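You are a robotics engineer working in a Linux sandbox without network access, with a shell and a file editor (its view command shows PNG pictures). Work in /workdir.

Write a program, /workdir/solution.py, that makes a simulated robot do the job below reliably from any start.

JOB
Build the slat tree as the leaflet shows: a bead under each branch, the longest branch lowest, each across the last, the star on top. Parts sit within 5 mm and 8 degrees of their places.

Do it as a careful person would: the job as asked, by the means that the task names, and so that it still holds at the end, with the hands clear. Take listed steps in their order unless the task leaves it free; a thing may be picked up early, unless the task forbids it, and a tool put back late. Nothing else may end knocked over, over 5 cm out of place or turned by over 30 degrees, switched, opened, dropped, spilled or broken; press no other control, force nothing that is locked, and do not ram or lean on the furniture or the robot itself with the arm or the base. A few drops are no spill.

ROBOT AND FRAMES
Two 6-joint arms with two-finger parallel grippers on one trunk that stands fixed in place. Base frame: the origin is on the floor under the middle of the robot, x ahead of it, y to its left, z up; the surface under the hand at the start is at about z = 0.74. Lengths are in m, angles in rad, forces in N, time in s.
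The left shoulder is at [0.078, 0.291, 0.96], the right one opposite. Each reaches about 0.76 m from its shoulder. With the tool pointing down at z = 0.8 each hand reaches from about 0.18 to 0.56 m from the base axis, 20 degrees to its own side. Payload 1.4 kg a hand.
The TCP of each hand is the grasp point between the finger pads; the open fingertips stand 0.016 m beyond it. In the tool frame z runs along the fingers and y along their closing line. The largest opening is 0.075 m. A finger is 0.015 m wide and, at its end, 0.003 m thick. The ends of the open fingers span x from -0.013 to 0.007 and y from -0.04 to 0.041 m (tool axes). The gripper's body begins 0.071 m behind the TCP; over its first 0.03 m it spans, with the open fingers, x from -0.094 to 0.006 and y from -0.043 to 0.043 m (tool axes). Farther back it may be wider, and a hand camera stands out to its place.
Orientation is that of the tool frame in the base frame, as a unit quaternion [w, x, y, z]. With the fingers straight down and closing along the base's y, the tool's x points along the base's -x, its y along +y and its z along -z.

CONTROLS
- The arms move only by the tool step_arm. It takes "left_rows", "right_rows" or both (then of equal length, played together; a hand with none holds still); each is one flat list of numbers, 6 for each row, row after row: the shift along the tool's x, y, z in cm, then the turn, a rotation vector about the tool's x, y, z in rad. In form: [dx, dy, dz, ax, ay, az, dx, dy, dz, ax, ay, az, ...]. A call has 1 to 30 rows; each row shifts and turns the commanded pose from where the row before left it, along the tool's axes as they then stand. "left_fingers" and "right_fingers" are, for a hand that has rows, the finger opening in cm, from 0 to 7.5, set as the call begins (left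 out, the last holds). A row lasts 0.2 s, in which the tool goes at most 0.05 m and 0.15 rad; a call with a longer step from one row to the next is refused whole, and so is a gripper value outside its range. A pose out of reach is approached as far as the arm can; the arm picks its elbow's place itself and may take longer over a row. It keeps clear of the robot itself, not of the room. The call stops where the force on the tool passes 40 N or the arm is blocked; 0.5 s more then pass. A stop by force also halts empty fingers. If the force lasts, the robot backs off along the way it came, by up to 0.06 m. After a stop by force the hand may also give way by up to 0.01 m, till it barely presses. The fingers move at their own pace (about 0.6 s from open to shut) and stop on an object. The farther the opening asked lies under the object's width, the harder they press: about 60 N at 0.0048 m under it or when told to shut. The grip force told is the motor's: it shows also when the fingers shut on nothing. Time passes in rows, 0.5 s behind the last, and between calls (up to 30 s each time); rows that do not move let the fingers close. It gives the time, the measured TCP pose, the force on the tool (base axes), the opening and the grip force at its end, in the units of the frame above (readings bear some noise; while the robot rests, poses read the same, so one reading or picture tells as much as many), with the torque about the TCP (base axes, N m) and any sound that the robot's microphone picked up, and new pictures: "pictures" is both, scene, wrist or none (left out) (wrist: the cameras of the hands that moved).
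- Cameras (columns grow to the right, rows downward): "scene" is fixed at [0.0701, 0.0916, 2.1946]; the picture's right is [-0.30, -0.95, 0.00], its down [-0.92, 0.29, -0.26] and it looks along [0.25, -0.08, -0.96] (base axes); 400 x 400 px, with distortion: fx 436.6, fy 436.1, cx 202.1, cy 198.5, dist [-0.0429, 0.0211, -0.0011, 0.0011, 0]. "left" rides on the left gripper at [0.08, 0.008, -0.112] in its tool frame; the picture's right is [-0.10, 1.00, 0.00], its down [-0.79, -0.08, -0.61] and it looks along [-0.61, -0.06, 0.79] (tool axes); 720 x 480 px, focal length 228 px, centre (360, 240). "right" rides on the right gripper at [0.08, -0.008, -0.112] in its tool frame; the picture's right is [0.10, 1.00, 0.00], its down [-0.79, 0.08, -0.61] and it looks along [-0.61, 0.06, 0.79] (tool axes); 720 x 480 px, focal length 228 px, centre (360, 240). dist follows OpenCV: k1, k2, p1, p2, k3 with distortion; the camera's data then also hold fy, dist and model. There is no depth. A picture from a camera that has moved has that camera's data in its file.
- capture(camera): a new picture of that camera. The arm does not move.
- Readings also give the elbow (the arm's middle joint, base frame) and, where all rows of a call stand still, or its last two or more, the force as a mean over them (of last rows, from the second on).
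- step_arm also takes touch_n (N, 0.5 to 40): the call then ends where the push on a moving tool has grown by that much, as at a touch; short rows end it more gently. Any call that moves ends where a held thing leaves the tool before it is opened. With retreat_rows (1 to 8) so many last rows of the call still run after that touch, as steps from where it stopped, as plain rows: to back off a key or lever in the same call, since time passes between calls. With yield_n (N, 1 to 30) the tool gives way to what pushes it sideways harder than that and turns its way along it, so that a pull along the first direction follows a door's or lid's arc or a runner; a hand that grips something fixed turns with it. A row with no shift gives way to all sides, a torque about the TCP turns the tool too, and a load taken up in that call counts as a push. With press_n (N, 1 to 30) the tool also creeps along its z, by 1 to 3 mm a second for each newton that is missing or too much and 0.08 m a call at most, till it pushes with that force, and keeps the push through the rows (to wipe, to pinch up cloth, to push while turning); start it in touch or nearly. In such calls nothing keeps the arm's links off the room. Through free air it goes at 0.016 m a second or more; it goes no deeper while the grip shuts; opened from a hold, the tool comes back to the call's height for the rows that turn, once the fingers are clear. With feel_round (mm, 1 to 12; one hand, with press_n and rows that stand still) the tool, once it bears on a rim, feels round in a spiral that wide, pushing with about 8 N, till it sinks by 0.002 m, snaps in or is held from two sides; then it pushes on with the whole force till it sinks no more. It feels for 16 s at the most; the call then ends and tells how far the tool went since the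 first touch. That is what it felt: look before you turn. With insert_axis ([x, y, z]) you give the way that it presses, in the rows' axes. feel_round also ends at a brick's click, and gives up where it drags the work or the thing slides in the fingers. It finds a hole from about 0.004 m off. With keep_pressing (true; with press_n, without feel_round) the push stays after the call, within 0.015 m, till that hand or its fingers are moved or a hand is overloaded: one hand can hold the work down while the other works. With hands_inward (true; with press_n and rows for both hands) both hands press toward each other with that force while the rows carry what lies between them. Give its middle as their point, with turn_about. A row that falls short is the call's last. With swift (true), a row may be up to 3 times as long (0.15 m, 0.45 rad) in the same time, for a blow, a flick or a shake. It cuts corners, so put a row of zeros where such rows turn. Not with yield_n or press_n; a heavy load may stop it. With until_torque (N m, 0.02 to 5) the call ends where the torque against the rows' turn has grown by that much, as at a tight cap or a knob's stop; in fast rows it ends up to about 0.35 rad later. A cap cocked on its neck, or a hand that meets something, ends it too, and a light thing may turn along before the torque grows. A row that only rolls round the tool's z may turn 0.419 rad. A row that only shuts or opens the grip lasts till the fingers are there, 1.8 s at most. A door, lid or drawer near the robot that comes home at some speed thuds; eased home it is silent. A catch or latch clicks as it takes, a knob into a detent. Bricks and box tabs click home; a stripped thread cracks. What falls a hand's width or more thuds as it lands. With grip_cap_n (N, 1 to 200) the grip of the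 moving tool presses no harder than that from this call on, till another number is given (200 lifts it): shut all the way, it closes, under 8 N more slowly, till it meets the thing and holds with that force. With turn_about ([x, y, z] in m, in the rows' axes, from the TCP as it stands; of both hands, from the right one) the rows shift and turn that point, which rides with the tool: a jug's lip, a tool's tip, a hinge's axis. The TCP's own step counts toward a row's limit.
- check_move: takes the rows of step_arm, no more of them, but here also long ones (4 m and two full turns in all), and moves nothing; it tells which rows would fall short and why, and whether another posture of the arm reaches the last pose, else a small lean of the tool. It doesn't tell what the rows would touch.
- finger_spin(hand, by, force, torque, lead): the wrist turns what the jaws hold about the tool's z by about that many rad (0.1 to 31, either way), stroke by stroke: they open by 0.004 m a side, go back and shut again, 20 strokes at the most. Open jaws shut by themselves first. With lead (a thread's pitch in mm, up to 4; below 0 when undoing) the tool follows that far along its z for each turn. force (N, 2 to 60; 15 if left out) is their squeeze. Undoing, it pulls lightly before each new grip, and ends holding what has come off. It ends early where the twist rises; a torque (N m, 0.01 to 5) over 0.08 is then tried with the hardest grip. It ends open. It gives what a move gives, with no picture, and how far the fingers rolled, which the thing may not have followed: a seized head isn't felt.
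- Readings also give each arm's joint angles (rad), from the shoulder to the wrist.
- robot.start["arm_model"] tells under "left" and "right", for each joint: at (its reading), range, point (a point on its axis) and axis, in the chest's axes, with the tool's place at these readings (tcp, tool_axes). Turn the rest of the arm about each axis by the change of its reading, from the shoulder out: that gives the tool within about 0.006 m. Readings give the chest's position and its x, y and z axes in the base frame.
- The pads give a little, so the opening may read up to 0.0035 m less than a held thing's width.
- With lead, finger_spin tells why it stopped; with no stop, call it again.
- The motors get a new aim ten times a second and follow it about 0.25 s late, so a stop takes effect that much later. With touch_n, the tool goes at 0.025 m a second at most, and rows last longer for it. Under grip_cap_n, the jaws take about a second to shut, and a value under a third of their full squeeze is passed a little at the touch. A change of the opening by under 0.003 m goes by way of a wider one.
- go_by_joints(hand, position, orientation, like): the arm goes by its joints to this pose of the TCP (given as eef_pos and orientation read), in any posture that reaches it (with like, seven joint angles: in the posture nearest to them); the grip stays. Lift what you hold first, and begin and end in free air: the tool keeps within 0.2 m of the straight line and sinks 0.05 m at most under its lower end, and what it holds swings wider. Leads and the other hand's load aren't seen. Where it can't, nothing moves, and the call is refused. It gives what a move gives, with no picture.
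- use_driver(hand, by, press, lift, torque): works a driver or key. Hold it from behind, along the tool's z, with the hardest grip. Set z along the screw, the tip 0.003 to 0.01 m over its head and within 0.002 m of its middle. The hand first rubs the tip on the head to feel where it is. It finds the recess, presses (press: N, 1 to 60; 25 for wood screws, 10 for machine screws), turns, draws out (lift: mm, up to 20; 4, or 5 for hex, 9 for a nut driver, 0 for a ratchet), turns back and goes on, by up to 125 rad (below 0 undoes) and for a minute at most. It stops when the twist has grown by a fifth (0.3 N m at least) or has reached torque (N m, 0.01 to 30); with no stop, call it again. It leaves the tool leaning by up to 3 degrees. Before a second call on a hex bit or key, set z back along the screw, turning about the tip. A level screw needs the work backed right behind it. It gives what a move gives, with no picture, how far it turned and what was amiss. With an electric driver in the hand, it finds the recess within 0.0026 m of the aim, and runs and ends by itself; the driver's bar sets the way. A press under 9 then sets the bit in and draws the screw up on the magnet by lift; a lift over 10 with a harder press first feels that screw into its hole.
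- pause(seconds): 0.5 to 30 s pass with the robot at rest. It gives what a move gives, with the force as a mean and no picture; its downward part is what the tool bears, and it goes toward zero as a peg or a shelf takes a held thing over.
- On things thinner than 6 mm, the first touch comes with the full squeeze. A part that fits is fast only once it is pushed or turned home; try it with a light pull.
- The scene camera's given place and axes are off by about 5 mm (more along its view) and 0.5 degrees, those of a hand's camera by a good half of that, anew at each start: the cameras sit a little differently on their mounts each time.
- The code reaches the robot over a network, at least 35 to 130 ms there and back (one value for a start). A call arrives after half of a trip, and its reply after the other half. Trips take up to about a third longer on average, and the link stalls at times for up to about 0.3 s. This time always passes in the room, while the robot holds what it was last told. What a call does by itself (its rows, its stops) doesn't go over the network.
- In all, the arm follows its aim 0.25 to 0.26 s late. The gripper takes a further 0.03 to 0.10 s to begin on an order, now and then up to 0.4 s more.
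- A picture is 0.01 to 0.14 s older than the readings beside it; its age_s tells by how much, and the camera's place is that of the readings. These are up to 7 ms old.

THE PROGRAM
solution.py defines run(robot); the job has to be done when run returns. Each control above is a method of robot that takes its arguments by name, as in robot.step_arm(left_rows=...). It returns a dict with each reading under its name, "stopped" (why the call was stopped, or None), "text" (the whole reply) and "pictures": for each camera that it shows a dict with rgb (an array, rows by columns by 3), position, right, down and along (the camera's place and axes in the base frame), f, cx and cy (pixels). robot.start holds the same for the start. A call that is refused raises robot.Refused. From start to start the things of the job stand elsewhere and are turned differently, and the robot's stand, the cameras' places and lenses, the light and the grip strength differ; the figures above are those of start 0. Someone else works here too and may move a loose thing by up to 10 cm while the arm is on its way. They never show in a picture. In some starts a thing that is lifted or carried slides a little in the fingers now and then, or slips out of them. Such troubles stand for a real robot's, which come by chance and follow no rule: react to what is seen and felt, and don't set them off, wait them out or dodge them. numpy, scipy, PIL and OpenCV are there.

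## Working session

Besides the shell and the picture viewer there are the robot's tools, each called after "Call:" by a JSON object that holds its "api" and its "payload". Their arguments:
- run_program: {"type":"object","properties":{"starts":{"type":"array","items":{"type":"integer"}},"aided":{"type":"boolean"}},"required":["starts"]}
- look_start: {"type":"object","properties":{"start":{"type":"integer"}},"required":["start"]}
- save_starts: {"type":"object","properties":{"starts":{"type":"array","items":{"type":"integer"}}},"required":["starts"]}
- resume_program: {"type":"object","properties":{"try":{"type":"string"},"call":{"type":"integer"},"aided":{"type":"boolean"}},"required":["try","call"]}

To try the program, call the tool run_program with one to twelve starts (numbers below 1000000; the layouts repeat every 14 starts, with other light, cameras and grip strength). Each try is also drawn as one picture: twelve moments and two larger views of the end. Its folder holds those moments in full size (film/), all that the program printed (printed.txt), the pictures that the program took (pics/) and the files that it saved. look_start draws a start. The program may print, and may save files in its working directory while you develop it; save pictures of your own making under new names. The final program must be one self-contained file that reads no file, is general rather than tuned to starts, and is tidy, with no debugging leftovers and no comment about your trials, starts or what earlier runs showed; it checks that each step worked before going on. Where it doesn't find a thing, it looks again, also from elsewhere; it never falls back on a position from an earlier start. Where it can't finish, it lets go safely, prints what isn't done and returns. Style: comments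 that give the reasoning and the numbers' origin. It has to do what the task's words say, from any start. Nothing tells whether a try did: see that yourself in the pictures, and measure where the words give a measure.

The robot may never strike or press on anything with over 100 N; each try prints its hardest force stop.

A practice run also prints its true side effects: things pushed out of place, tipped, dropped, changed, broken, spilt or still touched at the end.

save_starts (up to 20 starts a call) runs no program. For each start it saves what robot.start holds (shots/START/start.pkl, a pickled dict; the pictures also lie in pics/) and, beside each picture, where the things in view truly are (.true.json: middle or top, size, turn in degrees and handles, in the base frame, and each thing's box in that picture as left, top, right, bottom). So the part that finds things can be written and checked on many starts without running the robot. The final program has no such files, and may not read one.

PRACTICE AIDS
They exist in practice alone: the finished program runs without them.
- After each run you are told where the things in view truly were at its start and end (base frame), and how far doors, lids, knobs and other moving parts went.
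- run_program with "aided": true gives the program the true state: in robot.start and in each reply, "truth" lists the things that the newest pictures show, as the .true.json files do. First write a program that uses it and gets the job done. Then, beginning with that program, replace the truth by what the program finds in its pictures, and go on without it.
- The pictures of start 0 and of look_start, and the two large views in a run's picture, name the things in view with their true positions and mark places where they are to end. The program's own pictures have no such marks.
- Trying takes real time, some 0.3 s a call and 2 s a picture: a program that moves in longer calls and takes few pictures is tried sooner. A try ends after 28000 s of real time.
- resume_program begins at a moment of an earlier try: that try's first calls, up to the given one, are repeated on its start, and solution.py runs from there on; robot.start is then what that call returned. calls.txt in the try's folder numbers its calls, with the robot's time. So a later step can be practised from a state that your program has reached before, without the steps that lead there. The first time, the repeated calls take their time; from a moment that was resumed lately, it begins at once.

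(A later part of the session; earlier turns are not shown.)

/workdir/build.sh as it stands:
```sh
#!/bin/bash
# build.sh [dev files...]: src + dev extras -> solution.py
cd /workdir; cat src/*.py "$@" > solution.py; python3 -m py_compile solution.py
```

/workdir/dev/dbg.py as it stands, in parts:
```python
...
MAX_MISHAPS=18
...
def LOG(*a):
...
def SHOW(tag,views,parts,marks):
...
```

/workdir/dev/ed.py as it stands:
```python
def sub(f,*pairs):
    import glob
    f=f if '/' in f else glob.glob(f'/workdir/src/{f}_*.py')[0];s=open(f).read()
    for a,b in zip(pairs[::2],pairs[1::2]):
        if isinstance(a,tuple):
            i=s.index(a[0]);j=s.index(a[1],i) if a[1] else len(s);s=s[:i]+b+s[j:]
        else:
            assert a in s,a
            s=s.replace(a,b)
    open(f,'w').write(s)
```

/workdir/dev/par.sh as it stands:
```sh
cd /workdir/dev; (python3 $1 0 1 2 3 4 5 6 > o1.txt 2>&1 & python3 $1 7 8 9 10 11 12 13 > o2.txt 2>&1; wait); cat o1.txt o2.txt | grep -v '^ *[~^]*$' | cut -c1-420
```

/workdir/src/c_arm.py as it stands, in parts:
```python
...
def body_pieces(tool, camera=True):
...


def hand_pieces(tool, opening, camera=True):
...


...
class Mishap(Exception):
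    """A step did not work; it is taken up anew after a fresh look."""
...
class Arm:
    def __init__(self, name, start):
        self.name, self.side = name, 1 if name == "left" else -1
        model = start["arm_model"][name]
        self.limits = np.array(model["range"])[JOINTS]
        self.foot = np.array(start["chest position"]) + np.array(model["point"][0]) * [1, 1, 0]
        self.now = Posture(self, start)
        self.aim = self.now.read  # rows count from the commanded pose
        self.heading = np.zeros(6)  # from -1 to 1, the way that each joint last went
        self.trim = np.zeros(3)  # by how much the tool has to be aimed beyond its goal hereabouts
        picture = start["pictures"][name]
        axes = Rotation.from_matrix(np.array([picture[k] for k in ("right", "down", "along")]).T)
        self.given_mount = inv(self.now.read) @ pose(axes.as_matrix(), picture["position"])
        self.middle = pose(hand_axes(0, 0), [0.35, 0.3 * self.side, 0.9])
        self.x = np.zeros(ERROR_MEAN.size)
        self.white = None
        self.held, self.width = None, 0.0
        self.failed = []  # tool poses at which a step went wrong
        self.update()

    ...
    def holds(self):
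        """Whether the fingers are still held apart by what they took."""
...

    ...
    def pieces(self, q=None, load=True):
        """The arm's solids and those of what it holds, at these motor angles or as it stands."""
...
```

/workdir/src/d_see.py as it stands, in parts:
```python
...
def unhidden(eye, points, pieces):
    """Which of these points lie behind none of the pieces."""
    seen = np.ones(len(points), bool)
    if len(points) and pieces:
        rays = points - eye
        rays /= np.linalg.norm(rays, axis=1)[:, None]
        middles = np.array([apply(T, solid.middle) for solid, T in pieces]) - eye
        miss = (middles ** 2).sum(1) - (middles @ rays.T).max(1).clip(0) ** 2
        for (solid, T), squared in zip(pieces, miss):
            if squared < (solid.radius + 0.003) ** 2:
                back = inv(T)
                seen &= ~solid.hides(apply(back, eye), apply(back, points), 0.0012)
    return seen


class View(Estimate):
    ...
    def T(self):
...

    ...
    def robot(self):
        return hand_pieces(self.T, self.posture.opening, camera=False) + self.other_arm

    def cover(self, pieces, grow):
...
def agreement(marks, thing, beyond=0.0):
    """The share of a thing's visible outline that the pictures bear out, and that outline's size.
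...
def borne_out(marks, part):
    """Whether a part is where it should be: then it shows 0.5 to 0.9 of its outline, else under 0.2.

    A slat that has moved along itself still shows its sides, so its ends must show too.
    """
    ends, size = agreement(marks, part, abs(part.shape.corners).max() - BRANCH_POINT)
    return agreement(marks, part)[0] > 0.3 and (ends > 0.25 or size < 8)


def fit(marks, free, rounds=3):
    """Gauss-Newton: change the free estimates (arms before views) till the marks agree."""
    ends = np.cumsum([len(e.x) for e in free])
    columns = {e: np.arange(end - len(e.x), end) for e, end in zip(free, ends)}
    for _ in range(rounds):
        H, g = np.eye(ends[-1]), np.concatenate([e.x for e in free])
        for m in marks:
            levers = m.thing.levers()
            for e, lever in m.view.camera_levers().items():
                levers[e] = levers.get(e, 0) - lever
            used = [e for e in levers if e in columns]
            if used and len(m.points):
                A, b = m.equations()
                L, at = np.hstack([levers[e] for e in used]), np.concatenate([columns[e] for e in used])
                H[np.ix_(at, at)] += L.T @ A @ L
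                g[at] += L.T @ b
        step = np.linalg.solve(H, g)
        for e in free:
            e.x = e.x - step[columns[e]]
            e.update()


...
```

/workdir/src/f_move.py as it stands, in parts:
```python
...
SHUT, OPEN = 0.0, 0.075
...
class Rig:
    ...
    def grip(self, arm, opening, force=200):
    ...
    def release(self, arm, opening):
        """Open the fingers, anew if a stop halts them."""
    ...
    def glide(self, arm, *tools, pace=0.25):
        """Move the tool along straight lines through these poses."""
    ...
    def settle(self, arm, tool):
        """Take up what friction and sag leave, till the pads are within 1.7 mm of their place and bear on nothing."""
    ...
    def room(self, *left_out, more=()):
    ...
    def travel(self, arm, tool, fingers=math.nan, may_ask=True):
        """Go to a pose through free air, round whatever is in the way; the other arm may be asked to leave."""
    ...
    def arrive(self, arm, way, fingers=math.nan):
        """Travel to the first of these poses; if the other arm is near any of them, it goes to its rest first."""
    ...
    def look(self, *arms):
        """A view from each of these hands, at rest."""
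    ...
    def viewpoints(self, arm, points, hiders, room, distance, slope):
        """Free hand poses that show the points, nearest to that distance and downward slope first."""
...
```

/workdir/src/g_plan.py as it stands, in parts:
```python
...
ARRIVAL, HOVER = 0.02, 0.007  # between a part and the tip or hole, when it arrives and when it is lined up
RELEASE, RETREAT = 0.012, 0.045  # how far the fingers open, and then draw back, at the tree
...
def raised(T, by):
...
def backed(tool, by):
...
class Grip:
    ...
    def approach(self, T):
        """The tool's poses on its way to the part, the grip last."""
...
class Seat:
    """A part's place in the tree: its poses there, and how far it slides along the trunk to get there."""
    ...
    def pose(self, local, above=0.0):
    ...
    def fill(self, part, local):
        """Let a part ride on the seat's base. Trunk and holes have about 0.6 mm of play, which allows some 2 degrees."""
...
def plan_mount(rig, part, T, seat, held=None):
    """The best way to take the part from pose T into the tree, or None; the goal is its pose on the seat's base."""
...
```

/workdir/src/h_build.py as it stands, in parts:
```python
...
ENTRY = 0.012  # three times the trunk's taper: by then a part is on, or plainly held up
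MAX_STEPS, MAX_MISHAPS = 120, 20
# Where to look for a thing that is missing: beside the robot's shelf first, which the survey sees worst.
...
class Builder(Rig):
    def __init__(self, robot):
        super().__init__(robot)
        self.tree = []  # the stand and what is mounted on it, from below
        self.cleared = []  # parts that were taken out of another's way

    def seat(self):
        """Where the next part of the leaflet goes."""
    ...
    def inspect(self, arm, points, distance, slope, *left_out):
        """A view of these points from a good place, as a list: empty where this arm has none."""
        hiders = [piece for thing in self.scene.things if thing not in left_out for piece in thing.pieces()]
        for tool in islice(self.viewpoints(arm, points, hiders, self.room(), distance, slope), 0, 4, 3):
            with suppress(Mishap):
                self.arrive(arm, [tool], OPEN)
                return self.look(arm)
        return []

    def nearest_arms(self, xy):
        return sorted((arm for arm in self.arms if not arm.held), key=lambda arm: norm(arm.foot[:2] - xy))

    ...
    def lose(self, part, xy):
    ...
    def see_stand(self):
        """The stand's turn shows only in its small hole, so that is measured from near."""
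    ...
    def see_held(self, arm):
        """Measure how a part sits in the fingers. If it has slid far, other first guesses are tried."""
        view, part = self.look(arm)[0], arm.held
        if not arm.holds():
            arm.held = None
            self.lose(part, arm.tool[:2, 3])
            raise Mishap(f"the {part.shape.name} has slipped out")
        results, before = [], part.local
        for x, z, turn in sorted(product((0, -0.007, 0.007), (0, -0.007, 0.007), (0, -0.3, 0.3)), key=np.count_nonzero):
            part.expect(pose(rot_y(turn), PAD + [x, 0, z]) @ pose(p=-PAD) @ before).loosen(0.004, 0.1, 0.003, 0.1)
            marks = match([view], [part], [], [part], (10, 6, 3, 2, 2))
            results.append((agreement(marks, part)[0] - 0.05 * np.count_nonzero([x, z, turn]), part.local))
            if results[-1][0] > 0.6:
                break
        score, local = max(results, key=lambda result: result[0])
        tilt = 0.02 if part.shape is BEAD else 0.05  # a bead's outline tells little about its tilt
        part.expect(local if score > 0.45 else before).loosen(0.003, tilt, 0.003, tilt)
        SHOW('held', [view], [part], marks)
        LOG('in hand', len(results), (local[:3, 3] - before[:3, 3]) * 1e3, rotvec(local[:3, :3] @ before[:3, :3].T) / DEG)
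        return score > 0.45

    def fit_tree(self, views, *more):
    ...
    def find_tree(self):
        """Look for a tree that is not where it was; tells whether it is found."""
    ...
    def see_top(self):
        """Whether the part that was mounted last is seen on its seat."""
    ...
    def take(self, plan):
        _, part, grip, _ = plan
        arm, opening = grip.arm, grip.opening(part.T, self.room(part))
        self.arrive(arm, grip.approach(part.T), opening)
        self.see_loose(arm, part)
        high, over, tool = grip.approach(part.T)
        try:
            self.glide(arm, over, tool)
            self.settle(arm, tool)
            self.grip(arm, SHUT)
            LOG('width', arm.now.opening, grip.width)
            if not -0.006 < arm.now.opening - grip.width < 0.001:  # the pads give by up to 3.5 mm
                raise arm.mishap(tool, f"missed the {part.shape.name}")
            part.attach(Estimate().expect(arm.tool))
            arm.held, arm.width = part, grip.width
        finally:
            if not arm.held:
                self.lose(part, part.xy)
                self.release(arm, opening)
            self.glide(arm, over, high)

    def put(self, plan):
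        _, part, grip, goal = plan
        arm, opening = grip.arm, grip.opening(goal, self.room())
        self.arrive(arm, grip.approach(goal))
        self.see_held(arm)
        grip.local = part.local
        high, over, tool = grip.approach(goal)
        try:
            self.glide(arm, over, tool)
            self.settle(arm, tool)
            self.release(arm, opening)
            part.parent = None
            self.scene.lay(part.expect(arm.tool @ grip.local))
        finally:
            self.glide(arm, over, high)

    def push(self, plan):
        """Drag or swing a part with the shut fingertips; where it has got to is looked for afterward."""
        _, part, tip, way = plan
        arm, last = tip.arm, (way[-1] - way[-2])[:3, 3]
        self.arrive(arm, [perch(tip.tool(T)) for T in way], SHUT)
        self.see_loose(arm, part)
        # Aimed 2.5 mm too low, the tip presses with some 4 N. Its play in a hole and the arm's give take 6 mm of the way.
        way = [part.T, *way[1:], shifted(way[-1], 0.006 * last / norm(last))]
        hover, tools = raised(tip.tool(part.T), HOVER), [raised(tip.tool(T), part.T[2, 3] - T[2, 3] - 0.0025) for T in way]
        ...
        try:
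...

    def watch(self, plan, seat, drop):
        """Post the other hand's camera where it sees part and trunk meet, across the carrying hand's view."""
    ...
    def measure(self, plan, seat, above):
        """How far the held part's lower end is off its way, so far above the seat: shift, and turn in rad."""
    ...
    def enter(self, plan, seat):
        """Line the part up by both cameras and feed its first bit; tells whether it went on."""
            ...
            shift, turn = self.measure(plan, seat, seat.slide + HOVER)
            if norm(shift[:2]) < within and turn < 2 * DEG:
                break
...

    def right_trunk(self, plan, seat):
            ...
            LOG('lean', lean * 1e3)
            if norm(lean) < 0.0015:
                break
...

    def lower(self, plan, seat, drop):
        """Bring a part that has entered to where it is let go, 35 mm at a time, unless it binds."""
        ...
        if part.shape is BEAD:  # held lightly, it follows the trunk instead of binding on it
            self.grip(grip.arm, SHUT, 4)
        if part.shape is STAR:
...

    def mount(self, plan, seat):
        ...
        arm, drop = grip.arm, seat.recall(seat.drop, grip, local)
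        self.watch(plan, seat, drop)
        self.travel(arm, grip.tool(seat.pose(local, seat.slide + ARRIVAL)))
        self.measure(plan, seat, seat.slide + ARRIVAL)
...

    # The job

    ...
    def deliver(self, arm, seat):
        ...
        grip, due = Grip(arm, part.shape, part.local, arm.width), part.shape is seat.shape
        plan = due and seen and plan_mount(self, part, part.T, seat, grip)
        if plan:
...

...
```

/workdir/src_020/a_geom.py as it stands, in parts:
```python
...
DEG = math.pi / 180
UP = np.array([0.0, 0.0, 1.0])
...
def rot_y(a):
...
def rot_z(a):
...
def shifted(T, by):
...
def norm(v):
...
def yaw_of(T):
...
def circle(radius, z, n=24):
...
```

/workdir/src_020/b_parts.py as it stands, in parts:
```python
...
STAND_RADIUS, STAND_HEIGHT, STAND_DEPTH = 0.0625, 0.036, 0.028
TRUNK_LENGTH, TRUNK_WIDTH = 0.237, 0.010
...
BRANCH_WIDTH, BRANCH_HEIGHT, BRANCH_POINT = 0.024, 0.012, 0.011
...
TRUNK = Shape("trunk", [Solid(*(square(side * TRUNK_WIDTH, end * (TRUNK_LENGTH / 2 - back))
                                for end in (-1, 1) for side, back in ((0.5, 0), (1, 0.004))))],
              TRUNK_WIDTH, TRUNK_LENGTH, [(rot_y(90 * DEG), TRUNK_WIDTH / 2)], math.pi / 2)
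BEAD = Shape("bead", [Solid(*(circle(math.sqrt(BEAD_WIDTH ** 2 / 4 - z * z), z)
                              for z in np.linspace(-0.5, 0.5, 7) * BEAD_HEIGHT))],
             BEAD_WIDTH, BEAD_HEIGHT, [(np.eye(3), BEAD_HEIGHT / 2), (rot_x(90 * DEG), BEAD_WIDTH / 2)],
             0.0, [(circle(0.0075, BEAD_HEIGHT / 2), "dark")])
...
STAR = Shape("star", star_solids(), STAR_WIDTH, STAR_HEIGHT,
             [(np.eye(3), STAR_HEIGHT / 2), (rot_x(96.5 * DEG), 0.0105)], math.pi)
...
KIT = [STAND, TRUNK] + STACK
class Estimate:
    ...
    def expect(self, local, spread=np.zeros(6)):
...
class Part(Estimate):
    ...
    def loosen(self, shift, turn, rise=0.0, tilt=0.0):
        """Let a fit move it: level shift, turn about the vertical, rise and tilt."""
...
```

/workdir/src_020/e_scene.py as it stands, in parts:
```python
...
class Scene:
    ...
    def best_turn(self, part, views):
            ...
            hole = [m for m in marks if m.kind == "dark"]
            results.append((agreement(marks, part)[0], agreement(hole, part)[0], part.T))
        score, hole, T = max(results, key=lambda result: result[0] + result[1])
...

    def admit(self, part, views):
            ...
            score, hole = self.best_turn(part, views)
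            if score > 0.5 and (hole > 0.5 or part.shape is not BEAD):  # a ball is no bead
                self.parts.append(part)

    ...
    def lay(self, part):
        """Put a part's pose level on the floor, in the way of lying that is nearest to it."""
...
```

```bash
cd /workdir; cp -r src src_022; cd dev; cat > e8.py <<'E'
from ed import sub
sub('d','''        return hand_pieces(self.T, self.posture.opening, camera=False) + self.other_arm
''','''        slider = body_pieces(self.T @ pose(p=0.006 * UP), camera=False)[:1]  # it stands 5 mm out of the gripper's body
        return hand_pieces(self.T, self.posture.opening, camera=False) + slider + self.other_arm
''',
('''    A slat that has moved along itself''','''def fit('''),
'''    A slat that has moved along itself still shows its sides, so the outermost bits in view must show too.
    """
    farthest = max((norm(point) for m in marks if m.thing is part for point in m.sought), default=0)
    ends, size = agreement(marks, part, farthest - BRANCH_POINT)
    return agreement(marks, part)[0] > 0.3 and (ends > 0.25 or size < 6)


''')
sub('e','''            if score > 0.5 and (hole > 0.5 or part.shape is not BEAD):  # a ball is no bead''','''            if score > 0.5 and (hole > 0.5 or part.shape is not BEAD):  # a ball is no bead''',
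'results.append((agreement(marks, part)[0], agreement(hole','results.append((agreement(marks, part)[0] * borne_out(marks, part), agreement(hole')
sub('c','self.held, self.width = None, 0.0','self.held, self.width, self.tries = None, 0.0, 0  # tries: to mount what it holds')
sub('h','''        self.cleared = []  # parts that were taken out of another's way
''','''        self.cleared = []  # parts that were taken out of another's way
        self.outlooks = []  # places from which things were inspected
''',
('''        """A view of these points from a good place''','''    def nearest_arms'''),
'''        """A view of these points, as a list (empty where this arm has none): from a new place, with little hidden."""
        def drawback(tool):
            shown = unhidden((tool @ arm.mount)[:3, 3], circle(0.12, 0) + points.mean(0), hand_pieces(tool, OPEN, False))
            return sum(norm(tool[:3, 3] - place) < 0.05 for place in self.outlooks) - shown.mean()

        hiders = [piece for thing in self.scene.things if thing not in left_out for piece in thing.pieces()]
        tools = islice(self.viewpoints(arm, points, hiders, self.room(), distance, slope), 20)
        for tool in sorted(tools, key=drawback)[:4:3]:
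            self.outlooks.append(tool[:3, 3])
            with suppress(Mishap):
                self.arrive(arm, [tool], OPEN)
                return self.look(arm)
        return []

''',
('''            results.append((agreement(marks, part)[0] - 0.05''','''        SHOW('held\''''),
'''            score = agreement(marks, part)[0]
            results.append((score - 0.05 * np.count_nonzero([x, z, turn]), score > 0.55, part.local))
            if score > 0.65:  # nearly all true fits show more than that
                break
        _, seen, local = max(results, key=lambda result: result[0])
        tilt = 0.02 if part.shape is BEAD else 0.05  # a bead's outline tells little about its tilt
        part.expect(local if seen else before).loosen(0.003, tilt, 0.003, tilt)
''','        return score > 0.45\n','        return seen\n',
'arm.held, arm.width = part, grip.width','arm.held, arm.width, arm.tries = part, grip.width, 0',
('''        self.see_held(arm)
        grip.local = part.local''','''    def push'''),
'''        seen = self.see_held(arm)
        grip.local = part.local
        high, over, tool = grip.approach(goal)
        try:
            if not seen:  # held lightly, it gives way in the fingers if it touches down early
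                self.grip(arm, SHUT, LIGHT_GRIP)
            self.glide(arm, over, tool)
            self.settle(arm, tool)
            self.release(arm, opening)
            part.parent = None
            self.scene.lay(part.expect(arm.tool @ grip.local))
        finally:
            if not seen:
                self.lose(part, part.xy)
                self.release(arm, opening)
            self.glide(arm, over, high)

''',
'''            if norm(shift[:2]) < within and turn''','''            if norm(seat.base.T[:2, 2]) > 3.5 * DEG:  # twice what its play allows: something pushes the trunk
                return False
            if norm(shift[:2]) < within and turn''',
'norm(lean) < 0.0015','norm(lean) < 0.002',
'self.grip(grip.arm, SHUT, 4)','self.grip(grip.arm, SHUT, LIGHT_GRIP)',
'MAX_STEPS, MAX_MISHAPS = 120, 20','LIGHT_GRIP = 4  # N: ten times the weight of a part\nMAX_STEPS, MAX_MISHAPS = 120, 20',
('''        self.watch(plan, seat, drop)
''','''    # The job'''),
'''        arm.tries += 1
        self.watch(plan, seat, drop)
        self.travel(arm, grip.tool(seat.pose(local, seat.slide + ARRIVAL)))
        self.measure(plan, seat, seat.slide + ARRIVAL)
        entered = False
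        try:
            if self.enter(plan, seat):
                entered = part.shape is not TRUNK  # that stands only once it is home
                self.lower(plan, seat, drop)
                entered = entered or self.measure(plan, seat, 0)[0][2] < 0.005
        except Mishap as mishap:
            print(f"{part.shape.name}: {mishap}")
        if arm.holds() and not entered:
            self.glide(arm, raised(arm.tool, HOVER + 0.003), grip.tool(seat.pose(local, seat.slide + ARRIVAL)), pace=0.1)
            raise Mishap(f"the {part.shape.name} did not go on")
        self.release(arm, grip.width + RELEASE)
        self.tree.append(seat.fill(part, local))
        self.glide(arm, backed(arm.tool, RETREAT))
        # What was seen to be on the trunk can't have left it, so it is enough that the tree still stands.
        if not (self.see_top() or (entered and self.find_tree())):
            self.lose(self.tree.pop(), seat.base.xy)
            raise Mishap(f"the {part.shape.name} is not on its seat")

''',
'''        plan = due and seen and plan_mount(''','''        if part.shape is TRUNK and arm.tries:
            self.see_stand()
        plan = due and seen and arm.tries < 4 and plan_mount(''')
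E
python3 e8.py; cat > fault.py <<'E'

# ---- dev only: injected faults
_take,_mount=Builder.take,Builder.mount
_cnt={}
_rng=np.random.default_rng(1)
DROPS={('trunk',1):0,('trunk',2):0.03,('bead',1):0.08,('48 mm branch',1):0.08,('star',1):0,('star',2):0.04}
MOVES={1,4}
SHORT=True
def _ftake(s,plan):
    _take(s,plan);n=plan.part.shape.name;_cnt[n]=_cnt.get(n,0)+1;arm=plan.grip.arm
    if (n,_cnt[n]) in DROPS:
        h=DROPS[n,_cnt[n]]
        with suppress(Mishap):
            if h:s.glide(arm,raised(arm.tool,h)@pose(rot_z(.3)@rot_y(.1 if n=='trunk' else .3)))
        LOG('FAULT drop',n);s.grip(arm,arm.width+.012)
        if n=='star':s.glide(arm,backed(arm.tool,.05))
        s.grip(arm,SHUT)
def _fmount(s,plan,seat):
    if len(s.tree) in MOVES:
        MOVES.discard(len(s.tree));st=s.tree[0];T=st.T;_rng=np.random.default_rng(len(REC.log))
        for _ in range(30):
            st.expect(shifted(T@pose(rot_z(_rng.uniform(-.35,.35))),rot_z(_rng.uniform(0,6.28))[:,0]*_rng.uniform(.04,.1)))
            seat=s.seat();p=plan_mount(s,plan.part,plan.part.T,seat,plan.grip)
            if p:LOG('FAULT move',(st.T-T)[:2,3]*1e3,(yaw_of(st.T)-yaw_of(T))/DEG);plan=p;break
        else:st.expect(T);seat=s.seat();plan=plan_mount(s,plan.part,plan.part.T,seat,plan.grip)
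    return _mount(s,plan,seat)
Builder.take,Builder.mount=_ftake,_fmount
if SHORT:   # short tree: trunk, bead, 48 mm branch, star at the tip
    _seat,_step=Builder.seat,Builder.step
    KIT[3],KIT[15]=KIT[15],KIT[3];KIT[4],KIT[16]=KIT[16],KIT[4]
    def _fseat(s):
        if len(s.tree)!=4:return _seat(s)
        foot=STAND_DEPTH-TRUNK_LENGTH/2+7*.028
        return Seat(s.tree[1],STAR,foot+STAR.height/2,TRUNK_LENGTH/2-foot,[0])
    def _fstep(s):
        if len(s.tree)==5:raise RuntimeError('short tree done')
        return _step(s)
    Builder.seat,Builder.step=_fseat,_fstep
E
(python3 v4.py 0.0023 021 > o1.txt 2>&1 & python3 v4.py 0.0023 '02[02]' > o2.txt 2>&1; wait); cat o1.txt o2.txt | cut -c1-80; bash par.sh v3.py | cut -c1-150; cd ..; ./build.sh dev/dbg.py dev/fault.py dev/rec.py
```

```text
021_start14 17 mean [ 0.2 -0.4 -0. ] sd [0.68 0.4  0.24] twist [0.081 0.062 0.06
021_start16 17 mean [ 0.6 -0.8 -0. ] sd [1.37 0.69 0.33] twist [0.061 0.056 0.04
021_start17 17 mean [-0.6  0.2 -0. ] sd [0.65 0.5  0.23] twist [0.039 0.051 0.05
021_start23 17 mean [-0.3  0.3 -0. ] sd [0.58 0.32 0.28] twist [0.063 0.063 0.07
021_start26 17 mean [ 0.  -0.1 -0. ] sd [0.5  0.56 0.28] twist [0.051 0.055 0.05
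021_start27 17 mean [-0.5 -0.2 -0. ] sd [0.29 0.28 0.35] twist [0.081 0.078 0.06
020_start16 16 mean [ 0.4 -0.8 -0. ] sd [1.25 0.59 0.32] twist [0.066 0.072 0.05
020_start19 17 mean [-0.3 -0.9 -0. ] sd [0.34 0.34 0.26] twist [0.069 0.078 0.06
020_start20 17 mean [-0.3  0.1 -0. ] sd [0.35 0.51 0.23] twist [0.071 0.06  0.07
020_start22 17 mean [-0.3 -0.1 -0. ] sd [0.39 0.56 0.28] twist [0.044 0.048 0.06
022_start1 17 mean [-0.1  0.4 -0. ] sd [0.38 0.33 0.16] twist [0.048 0.044 0.066
022_start10 17 mean [-0.7  0.5 -0. ] sd [0.46 0.59 0.21] twist [0.061 0.062 0.07
022_start4 17 mean [ 0.2 -0.  -0. ] sd [0.57 0.43 0.24] twist [0.045 0.061 0.06 
022_start7 17 mean [ 0.4 -0.3 -0. ] sd [1.08 0.55 0.3 ] twist [0.056 0.061 0.06 
  no truth star [ 0.493 -0.109  0.771] -74.81138681261335
0 15s n 17 shift [ 0.011 -0.462 -0.017] chest 0.0 4 rot -0.12 scale 1.0011 max [0.657 0.877 0.474] agree 0.71 twist [0.059 0.082 0.073] [0.211 0.249 0
  no truth star [ 0.605 -0.023  0.771] -140.9620814240198
1 16s n 17 shift [-0.149  0.573 -0.017] chest 0.0 4 rot -0.05 scale 1.0010 max [0.577 0.715 0.358] agree 0.65 twist [0.057 0.076 0.102] [0.411 0.334 0
2 13s n 16 shift [ 0.52  -0.668 -0.014] chest 0.0 4 rot -0.27 scale 0.9995 max [0.598 0.52  0.505] agree 0.61 twist [0.062 0.08  0.12 ] [0.448 0.34  0
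  no truth star [ 0.589 -0.381  0.776] -73.26583342316293
3 15s n 17 shift [-0.068  0.361 -0.045] chest 0.0 4 rot -0.14 scale 1.0000 max [0.598 0.532 0.622] agree 0.61 twist [0.06  0.087 0.085] [0.384 0.299 0
4 14s n 17 shift [ 0.209  0.096 -0.008] chest 0.0 4 rot -0.12 scale 1.0008 max [0.509 0.709 0.463] agree 0.64 twist [0.058 0.068 0.092] [0.354 0.278 0
5 14s n 17 shift [-0.291 -0.661  0.001] chest 0.0 4 rot -0.04 scale 1.0011 max [0.566 0.893 0.359] agree 0.67 twist [0.061 0.08  0.077] [0.365 0.304 0
6 14s n 17 shift [-0.121  0.313 -0.012] chest 0.0 4 rot -0.03 scale 1.0005 max [0.584 0.611 0.445] agree 0.69 twist [0.055 0.068 0.062] [0.394 0.336 0
7 15s n 17 shift [ 0.455 -0.375 -0.005] chest 0.0 4 rot -0.18 scale 1.0009 max [0.561 1.634 0.55 ] agree 0.55 twist [0.076 0.08  0.091] [0.427 0.39  0
8 14s n 17 shift [-0.005 -0.09  -0.006] chest 0.0 4 rot 0.05 scale 1.0008 max [0.439 0.711 0.497] agree 0.64 twist [0.053 0.073 0.087] [0.346 0.252 0.
9 12s n 17 shift [-0.065  0.234 -0.008] chest 0.0 4 rot 0.08 scale 1.0008 max [0.49  0.615 0.451] agree 0.69 twist [0.066 0.041 0.075] [0.341 0.233 0.
10 15s n 17 shift [-0.54   0.453 -0.011] chest 0.0 4 rot -0.06 scale 1.0020 max [0.617 1.017 0.346] agree 0.65 twist [0.051 0.076 0.104] [0.48  0.431 
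11 14s n 17 shift [-0.016  0.516 -0.006] chest 0.0 4 rot 0.12 scale 1.0007 max [0.406 0.902 0.267] agree 0.64 twist [0.059 0.049 0.079] [0.464 0.364 0
  no truth star [ 0.546 -0.569  0.771] -93.87305742441582
12 13s n 17 shift [-0.002 -0.497 -0.018] chest 0.0 4 rot 0.08 scale 1.0016 max [0.536 0.659 0.321] agree 0.70 twist [0.053 0.08  0.081] [0.288 0.325 0
13 14s n 17 shift [-0.45  -0.369 -0.007] chest 0.0 4 rot 0.00 scale 1.0002 max [0.539 0.694 0.504] agree 0.66 twist [0.062 0.074 0.071] [0.364 0.193 0
```

Call:
{"api": "run_program", "payload": {"starts": [1,4,7,10], "aided": true}}

```text
start 1: the program ran to its end; ended at 820 s after 376 calls; force stops 0; side effects: tree bead3 on the floor; picture: runs/023_start1/film.png
truly, at the start (base frame, m): log slice stand middle [0.4, 0.018, 0.758], turned -128.0 degrees; square tree trunk middle [0.463, -0.141, 0.749], turned -90.0 degrees; tree bead middle [0.274, -0.287, 0.748], turned -49.0 degrees; tree branch middle [0.433, 0.183, 0.746], turned -179.0 degrees; tree bead middle [0.329, -0.307, 0.752], turned -122.0 degrees; tree branch middle [0.708, 0.383, 0.746], turned -63.0 degrees; tree bead middle [0.545, -0.319, 0.752], turned -92.0 degrees; tree branch middle [0.333, 0.335, 0.75], turned -90.0 degrees; tree bead middle [0.264, -0.034, 0.748], turned -53.0 degrees; tree branch middle [0.542, 0.351, 0.75], turned -80.0 degrees; tree bead middle [0.559, -0.194, 0.752], turned -110.0 degrees; tree branch middle [0.598, 0.17, 0.746], turned 71.0 degrees; tree bead middle [0.383, -0.187, 0.752], turned 39.0 degrees; tree branch middle [0.456, 0.31, 0.75], turned 123.0 degrees; tree bead middle [0.408, -0.267, 0.752], turned 58.0 degrees; tree branch middle [0.558, 0.057, 0.746], turned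 -56.0 degrees
truly, at the end (base frame, m): log slice stand middle [0.405, 0.023, 0.758], turned -127.0 degrees; square tree trunk middle [0.405, 0.023, 0.866], turned -37.0 degrees; tree bead middle [0.274, -0.287, 0.748], turned -49.0 degrees; tree branch middle [0.43, 0.389, 0.75], turned 156.0 degrees; tree bead middle [0.328, -0.307, 0.752], turned -122.0 degrees; tree branch middle [0.708, 0.383, 0.746], turned -63.0 degrees; tree bead middle [0.545, -0.319, 0.752], turned -92.0 degrees; tree branch middle [0.333, 0.335, 0.75], turned -90.0 degrees; tree branch middle [0.542, 0.35, 0.75], turned -81.0 degrees; tree bead middle [0.487, -0.231, 0.752], turned 159.0 degrees; tree branch middle [0.598, 0.17, 0.746], turned 71.0 degrees; tree bead middle [0.404, 0.023, 0.784], turned 152.0 degrees; tree branch middle [0.456, 0.31, 0.75], turned 123.0 degrees; tree bead middle [0.408, -0.267, 0.752], turned 58.0 degrees; tree branch middle [0.404, 0.023, 0.798], turned 143.0 degrees; tree top star middle [0.405, 0.023, 1.0], turned 51.0 degrees
Trying again: the trunk has slipped out
Trying again: the trunk has slipped out
Trying again: the stand is no longer where it was
Trying again: the bead has slipped out
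Trying again: the 48 mm branch has slipped out
Trying again: the star has slipped out
Trying again: the star has slipped out
Trying again: the left hand is held up
Trying again: the trunk is no longer where it was
Giving up: RuntimeError('short tree done')
Not mounted: 158 mm branch, bead, 136 mm branch, bead, 114 mm branch, bead, 92 mm branch, bead, 70 mm branch, bead, 180 mm branch, bead

start 4: the program ran to its end; ended at 575 s after 252 calls; force stops 0; side effects: none; picture: runs/023_start4/film.png
truly, at the start (base frame, m): log slice stand middle [0.44, -0.012, 0.758], turned 144.0 degrees; square tree trunk middle [0.408, -0.308, 0.749], turned -90.0 degrees; tree bead middle [0.476, -0.142, 0.748], turned -21.0 degrees; tree branch middle [0.653, 0.283, 0.746], turned 100.0 degrees; tree bead middle [0.252, -0.593, 0.748], turned -157.0 degrees; tree branch middle [0.507, 0.275, 0.75], turned -90.0 degrees; tree bead middle [0.286, -0.153, 0.748], turned -156.0 degrees; tree branch middle [0.291, 0.254, 0.75], turned -84.0 degrees; tree bead middle [0.568, -0.042, 0.748], turned 45.0 degrees; tree branch middle [0.412, 0.296, 0.75], turned -73.0 degrees; tree bead middle [0.225, -0.236, 0.748], turned -56.0 degrees; tree branch middle [0.451, 0.163, 0.75], turned -90.0 degrees; tree bead middle [0.454, -0.392, 0.752], turned 0.0 degrees; tree branch middle [0.385, 0.166, 0.75], turned 76.0 degrees; tree bead middle [0.285, -0.048, 0.748], turned -168.0 degrees; tree branch middle [0.357, 0.43, 0.746], turned -51.0 degrees
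truly, at the end (base frame, m): log slice stand middle [0.445, -0.008, 0.758], turned 144.0 degrees; square tree trunk middle [0.445, -0.008, 0.866], turned -36.0 degrees; tree bead middle [0.476, -0.142, 0.748], turned -21.0 degrees; tree branch middle [0.653, 0.283, 0.746], turned 100.0 degrees; tree bead middle [0.252, -0.593, 0.748], turned -157.0 degrees; tree branch middle [0.448, 0.312, 0.75], turned 178.0 degrees; tree bead middle [0.286, -0.153, 0.748], turned -156.0 degrees; tree branch middle [0.292, -0.095, 0.746], turned 178.0 degrees; tree bead middle [0.446, -0.008, 0.784], turned -117.0 degrees; tree branch middle [0.553, -0.019, 0.746], turned -97.0 degrees; tree bead middle [0.225, -0.236, 0.748], turned -56.0 degrees; tree branch middle [0.451, 0.163, 0.75], turned -90.0 degrees; tree bead middle [0.454, -0.392, 0.752], turned 0.0 degrees; tree branch middle [0.385, 0.166, 0.75], turned 76.0 degrees; tree bead middle [0.285, -0.048, 0.748], turned -168.0 degrees; tree branch middle [0.341, 0.444, 0.752], turned 89.0 degrees
Trying again: the trunk has slipped out
Trying again: the trunk has slipped out
Trying again: the stand is no longer where it was
Trying again: the stand is no longer where it was
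Trying again: the bead has slipped out
Trying again: the 48 mm branch has slipped out
Trying again: no hand gets at the 48 mm branch
Trying again: no hand gets at the 48 mm branch
Trying again: no hand gets at the 48 mm branch
Trying again: no hand gets at the 48 mm branch
Trying again: no hand gets at the 48 mm branch
Trying again: no hand gets at the 48 mm branch
Trying again: no hand gets at the 48 mm branch
Trying again: no hand gets at the 48 mm branch
Trying again: no hand gets at the 48 mm branch
Trying again: no hand gets at the 48 mm branch
Trying again: no hand gets at the 48 mm branch
Trying again: no hand gets at the 48 mm branch
Not mounted: 48 mm branch, star, 158 mm branch, bead, 136 mm branch, bead, 114 mm branch, bead, 92 mm branch, bead, 70 mm branch, bead, 180 mm branch, bead

start 7: the program ran to its end; ended at 1607 s after 671 calls; force stops 0; side effects: tree bead6 is still touched; picture: runs/023_start7/film.png
truly, at the start (base frame, m): log slice stand middle [0.355, 0.065, 0.758], turned 12.0 degrees; square tree trunk middle [0.445, -0.25, 0.749], turned -90.0 degrees; tree bead middle [0.691, -0.275, 0.748], turned -174.0 degrees; tree branch middle [0.397, 0.246, 0.75], turned 47.0 degrees; tree bead middle [0.301, -0.546, 0.748], turned 84.0 degrees; tree branch middle [0.555, 0.259, 0.75], turned 84.0 degrees; tree bead middle [0.405, -0.132, 0.748], turned 177.0 degrees; tree branch middle [0.536, 0.075, 0.746], turned -110.0 degrees; tree bead middle [0.597, -0.09, 0.748], turned 176.0 degrees; tree branch middle [0.497, 0.364, 0.75], turned -92.0 degrees; tree bead middle [0.269, -0.425, 0.748], turned 156.0 degrees; tree branch middle [0.493, 0.232, 0.75], turned -92.0 degrees; tree bead middle [0.266, -0.335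, 0.748], turned 35.0 degrees; tree branch middle [0.369, 0.372, 0.75], turned -25.0 degrees; tree bead middle [0.322, -0.115, 0.748], turned 166.0 degrees; tree branch middle [0.75, 0.253, 0.746], turned 26.0 degrees
truly, at the end (base frame, m): log slice stand middle [0.354, 0.069, 0.758], turned 12.0 degrees; square tree trunk middle [0.354, 0.068, 0.867], turned 13.0 degrees; tree bead middle [0.692, -0.27, 0.748], turned -175.0 degrees; tree branch middle [0.397, 0.246, 0.75], turned 47.0 degrees; tree bead middle [0.301, -0.546, 0.748], turned 84.0 degrees; tree branch middle [0.555, 0.259, 0.75], turned 84.0 degrees; tree bead middle [0.353, 0.069, 0.784], turned 64.0 degrees; tree branch middle [0.536, 0.075, 0.746], turned -110.0 degrees; tree bead middle [0.597, -0.09, 0.748], turned 176.0 degrees; tree branch middle [0.497, 0.364, 0.75], turned -92.0 degrees; tree bead middle [0.269, -0.425, 0.748], turned 156.0 degrees; tree branch middle [0.493, 0.232, 0.75], turned -92.0 degrees; tree bead middle [0.266, -0.335, 0.748], turned 35.0 degrees; tree branch middle [0.369, 0.372, 0.75], turned -25.0 degrees; tree branch middle [0.354, 0.068, 0.798], turned -77.0 degrees; tree top star middle [0.682, -0.29, 0.757], turned -91.0 degrees
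Trying again: the trunk has slipped out
Trying again: the trunk has slipped out
Trying again: the stand is no longer where it was
Trying again: the bead has slipped out
Trying again: the 48 mm branch has slipped out
Trying again: the star has slipped out
Trying again: the star has slipped out
Trying again: the star is no longer where it was
Trying again: no star is to be seen
Trying again: no star is to be seen
Trying again: the star is no longer where it was
Trying again: the star is no longer where it was
Trying again: no star is to be seen
Trying again: no star is to be seen
Trying again: no star is to be seen
Trying again: no star is to be seen
Trying again: no star is to be seen
Trying again: no star is to be seen
Not mounted: star, 158 mm branch, bead, 136 mm branch, bead, 114 mm branch, bead, 92 mm branch, bead, 70 mm branch, bead, 180 mm branch, bead

start 10: the program ran to its end; ended at 325 s after 157 calls; force stops 0; side effects: tree trunk is still touched; picture: runs/023_start10/film.png
truly, at the start (base frame, m): log slice stand middle [0.44, 0.027, 0.758], turned -2.0 degrees; square tree trunk middle [0.545, -0.2, 0.749], turned -90.0 degrees; tree bead middle [0.457, -0.083, 0.748], turned 96.0 degrees; tree branch middle [0.56, 0.4, 0.75], turned -89.0 degrees; tree bead middle [0.515, -0.089, 0.748], turned -15.0 degrees; tree branch middle [0.368, 0.356, 0.746], turned -86.0 degrees; tree bead middle [0.492, -0.291, 0.752], turned 19.0 degrees; tree branch middle [0.462, 0.385, 0.75], turned 51.0 degrees; tree bead middle [0.601, -0.327, 0.752], turned 179.0 degrees; tree branch middle [0.647, 0.465, 0.75], turned 171.0 degrees; tree bead middle [0.365, -0.271, 0.748], turned -164.0 degrees; tree branch middle [0.655, 0.127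, 0.746], turned -61.0 degrees; tree bead middle [0.502, -0.398, 0.752], turned 167.0 degrees; tree branch middle [0.572, 0.167, 0.746], turned -2.0 degrees; tree bead middle [0.629, -0.278, 0.752], turned 101.0 degrees; tree branch middle [0.455, 0.144, 0.746], turned -177.0 degrees
truly, at the end (base frame, m): log slice stand middle [0.441, 0.028, 0.758], turned -2.0 degrees; square tree trunk middle [0.283, -0.419, 0.965], turned -90.0 degrees; tree bead middle [0.457, -0.083, 0.748], turned 96.0 degrees; tree branch middle [0.56, 0.4, 0.75], turned -89.0 degrees; tree bead middle [0.515, -0.089, 0.748], turned -15.0 degrees; tree branch middle [0.368, 0.356, 0.746], turned -86.0 degrees; tree bead middle [0.492, -0.291, 0.752], turned 19.0 degrees; tree branch middle [0.462, 0.385, 0.75], turned 51.0 degrees; tree bead middle [0.601, -0.327, 0.752], turned 179.0 degrees; tree branch middle [0.647, 0.465, 0.75], turned 171.0 degrees; tree bead middle [0.365, -0.271, 0.748], turned -164.0 degrees; tree branch middle [0.655, 0.127, 0.746], turned -61.0 degrees; tree bead middle [0.502, -0.398, 0.752], turned 167.0 degrees; tree branch middle [0.572, 0.167, 0.746], turned -2.0 degrees; tree bead middle [0.629, -0.278, 0.752], turned 101.0 degrees; tree branch middle [0.455, 0.144, 0.746], turned -177.0 degrees
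Trying again: the trunk has slipped out
Trying again: the trunk has slipped out
Trying again: the stand is no longer where it was
Trying again: the trunk did not go on
Trying again: the trunk did not go on
Trying again: the trunk did not go on
Trying again: there is no place to put the trunk down
Trying again: there is no place to put the trunk down
Trying again: there is no place to put the trunk down
Trying again: there is no place to put the trunk down
Trying again: there is no place to put the trunk down
Trying again: there is no place to put the trunk down
Trying again: there is no place to put the trunk down
Trying again: there is no place to put the trunk down
Trying again: there is no place to put the trunk down
Trying again: there is no place to put the trunk down
Trying again: there is no place to put the trunk down
Trying again: there is no place to put the trunk down
Not mounted: trunk, bead, 48 mm branch, star, 158 mm branch, bead, 136 mm branch, bead, 114 mm branch, bead, 92 mm branch, bead, 70 mm branch, bead, 180 mm branch, bead
```

```bash
cd /workdir && ls && wc -l src/*.py && ls runs | tail -20 && cat build.sh
```

```text
__pycache__
build.sh
cmp.py
col.py
dev
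m_scene.png
mm.py
mont.py
pics
pnp0.py
runs
shots
solution.py
src
src_017
src_020
src_022
start0
sum.py
v1.png
v2.png
   141 src/a_geom.py
   125 src/b_parts.py
   240 src/c_arm.py
   351 src/d_see.py
   203 src/e_scene.py
   276 src/f_move.py
   321 src/g_plan.py
   400 src/h_build.py
  2057 total
018_start16
019_start16
020_start16
020_start19
020_start20
020_start22
021_start14
021_start16
021_start17
021_start23
021_start26
021_start27
022_start1
022_start10
022_start4
022_start7
023_start1
023_start10
023_start4
023_start7
#!/bin/bash
# build.sh [dev files...]: src + dev extras -> solution.py
cd /workdir; cat src/*.py "$@" > solution.py; python3 -m py_compile solution.py
```

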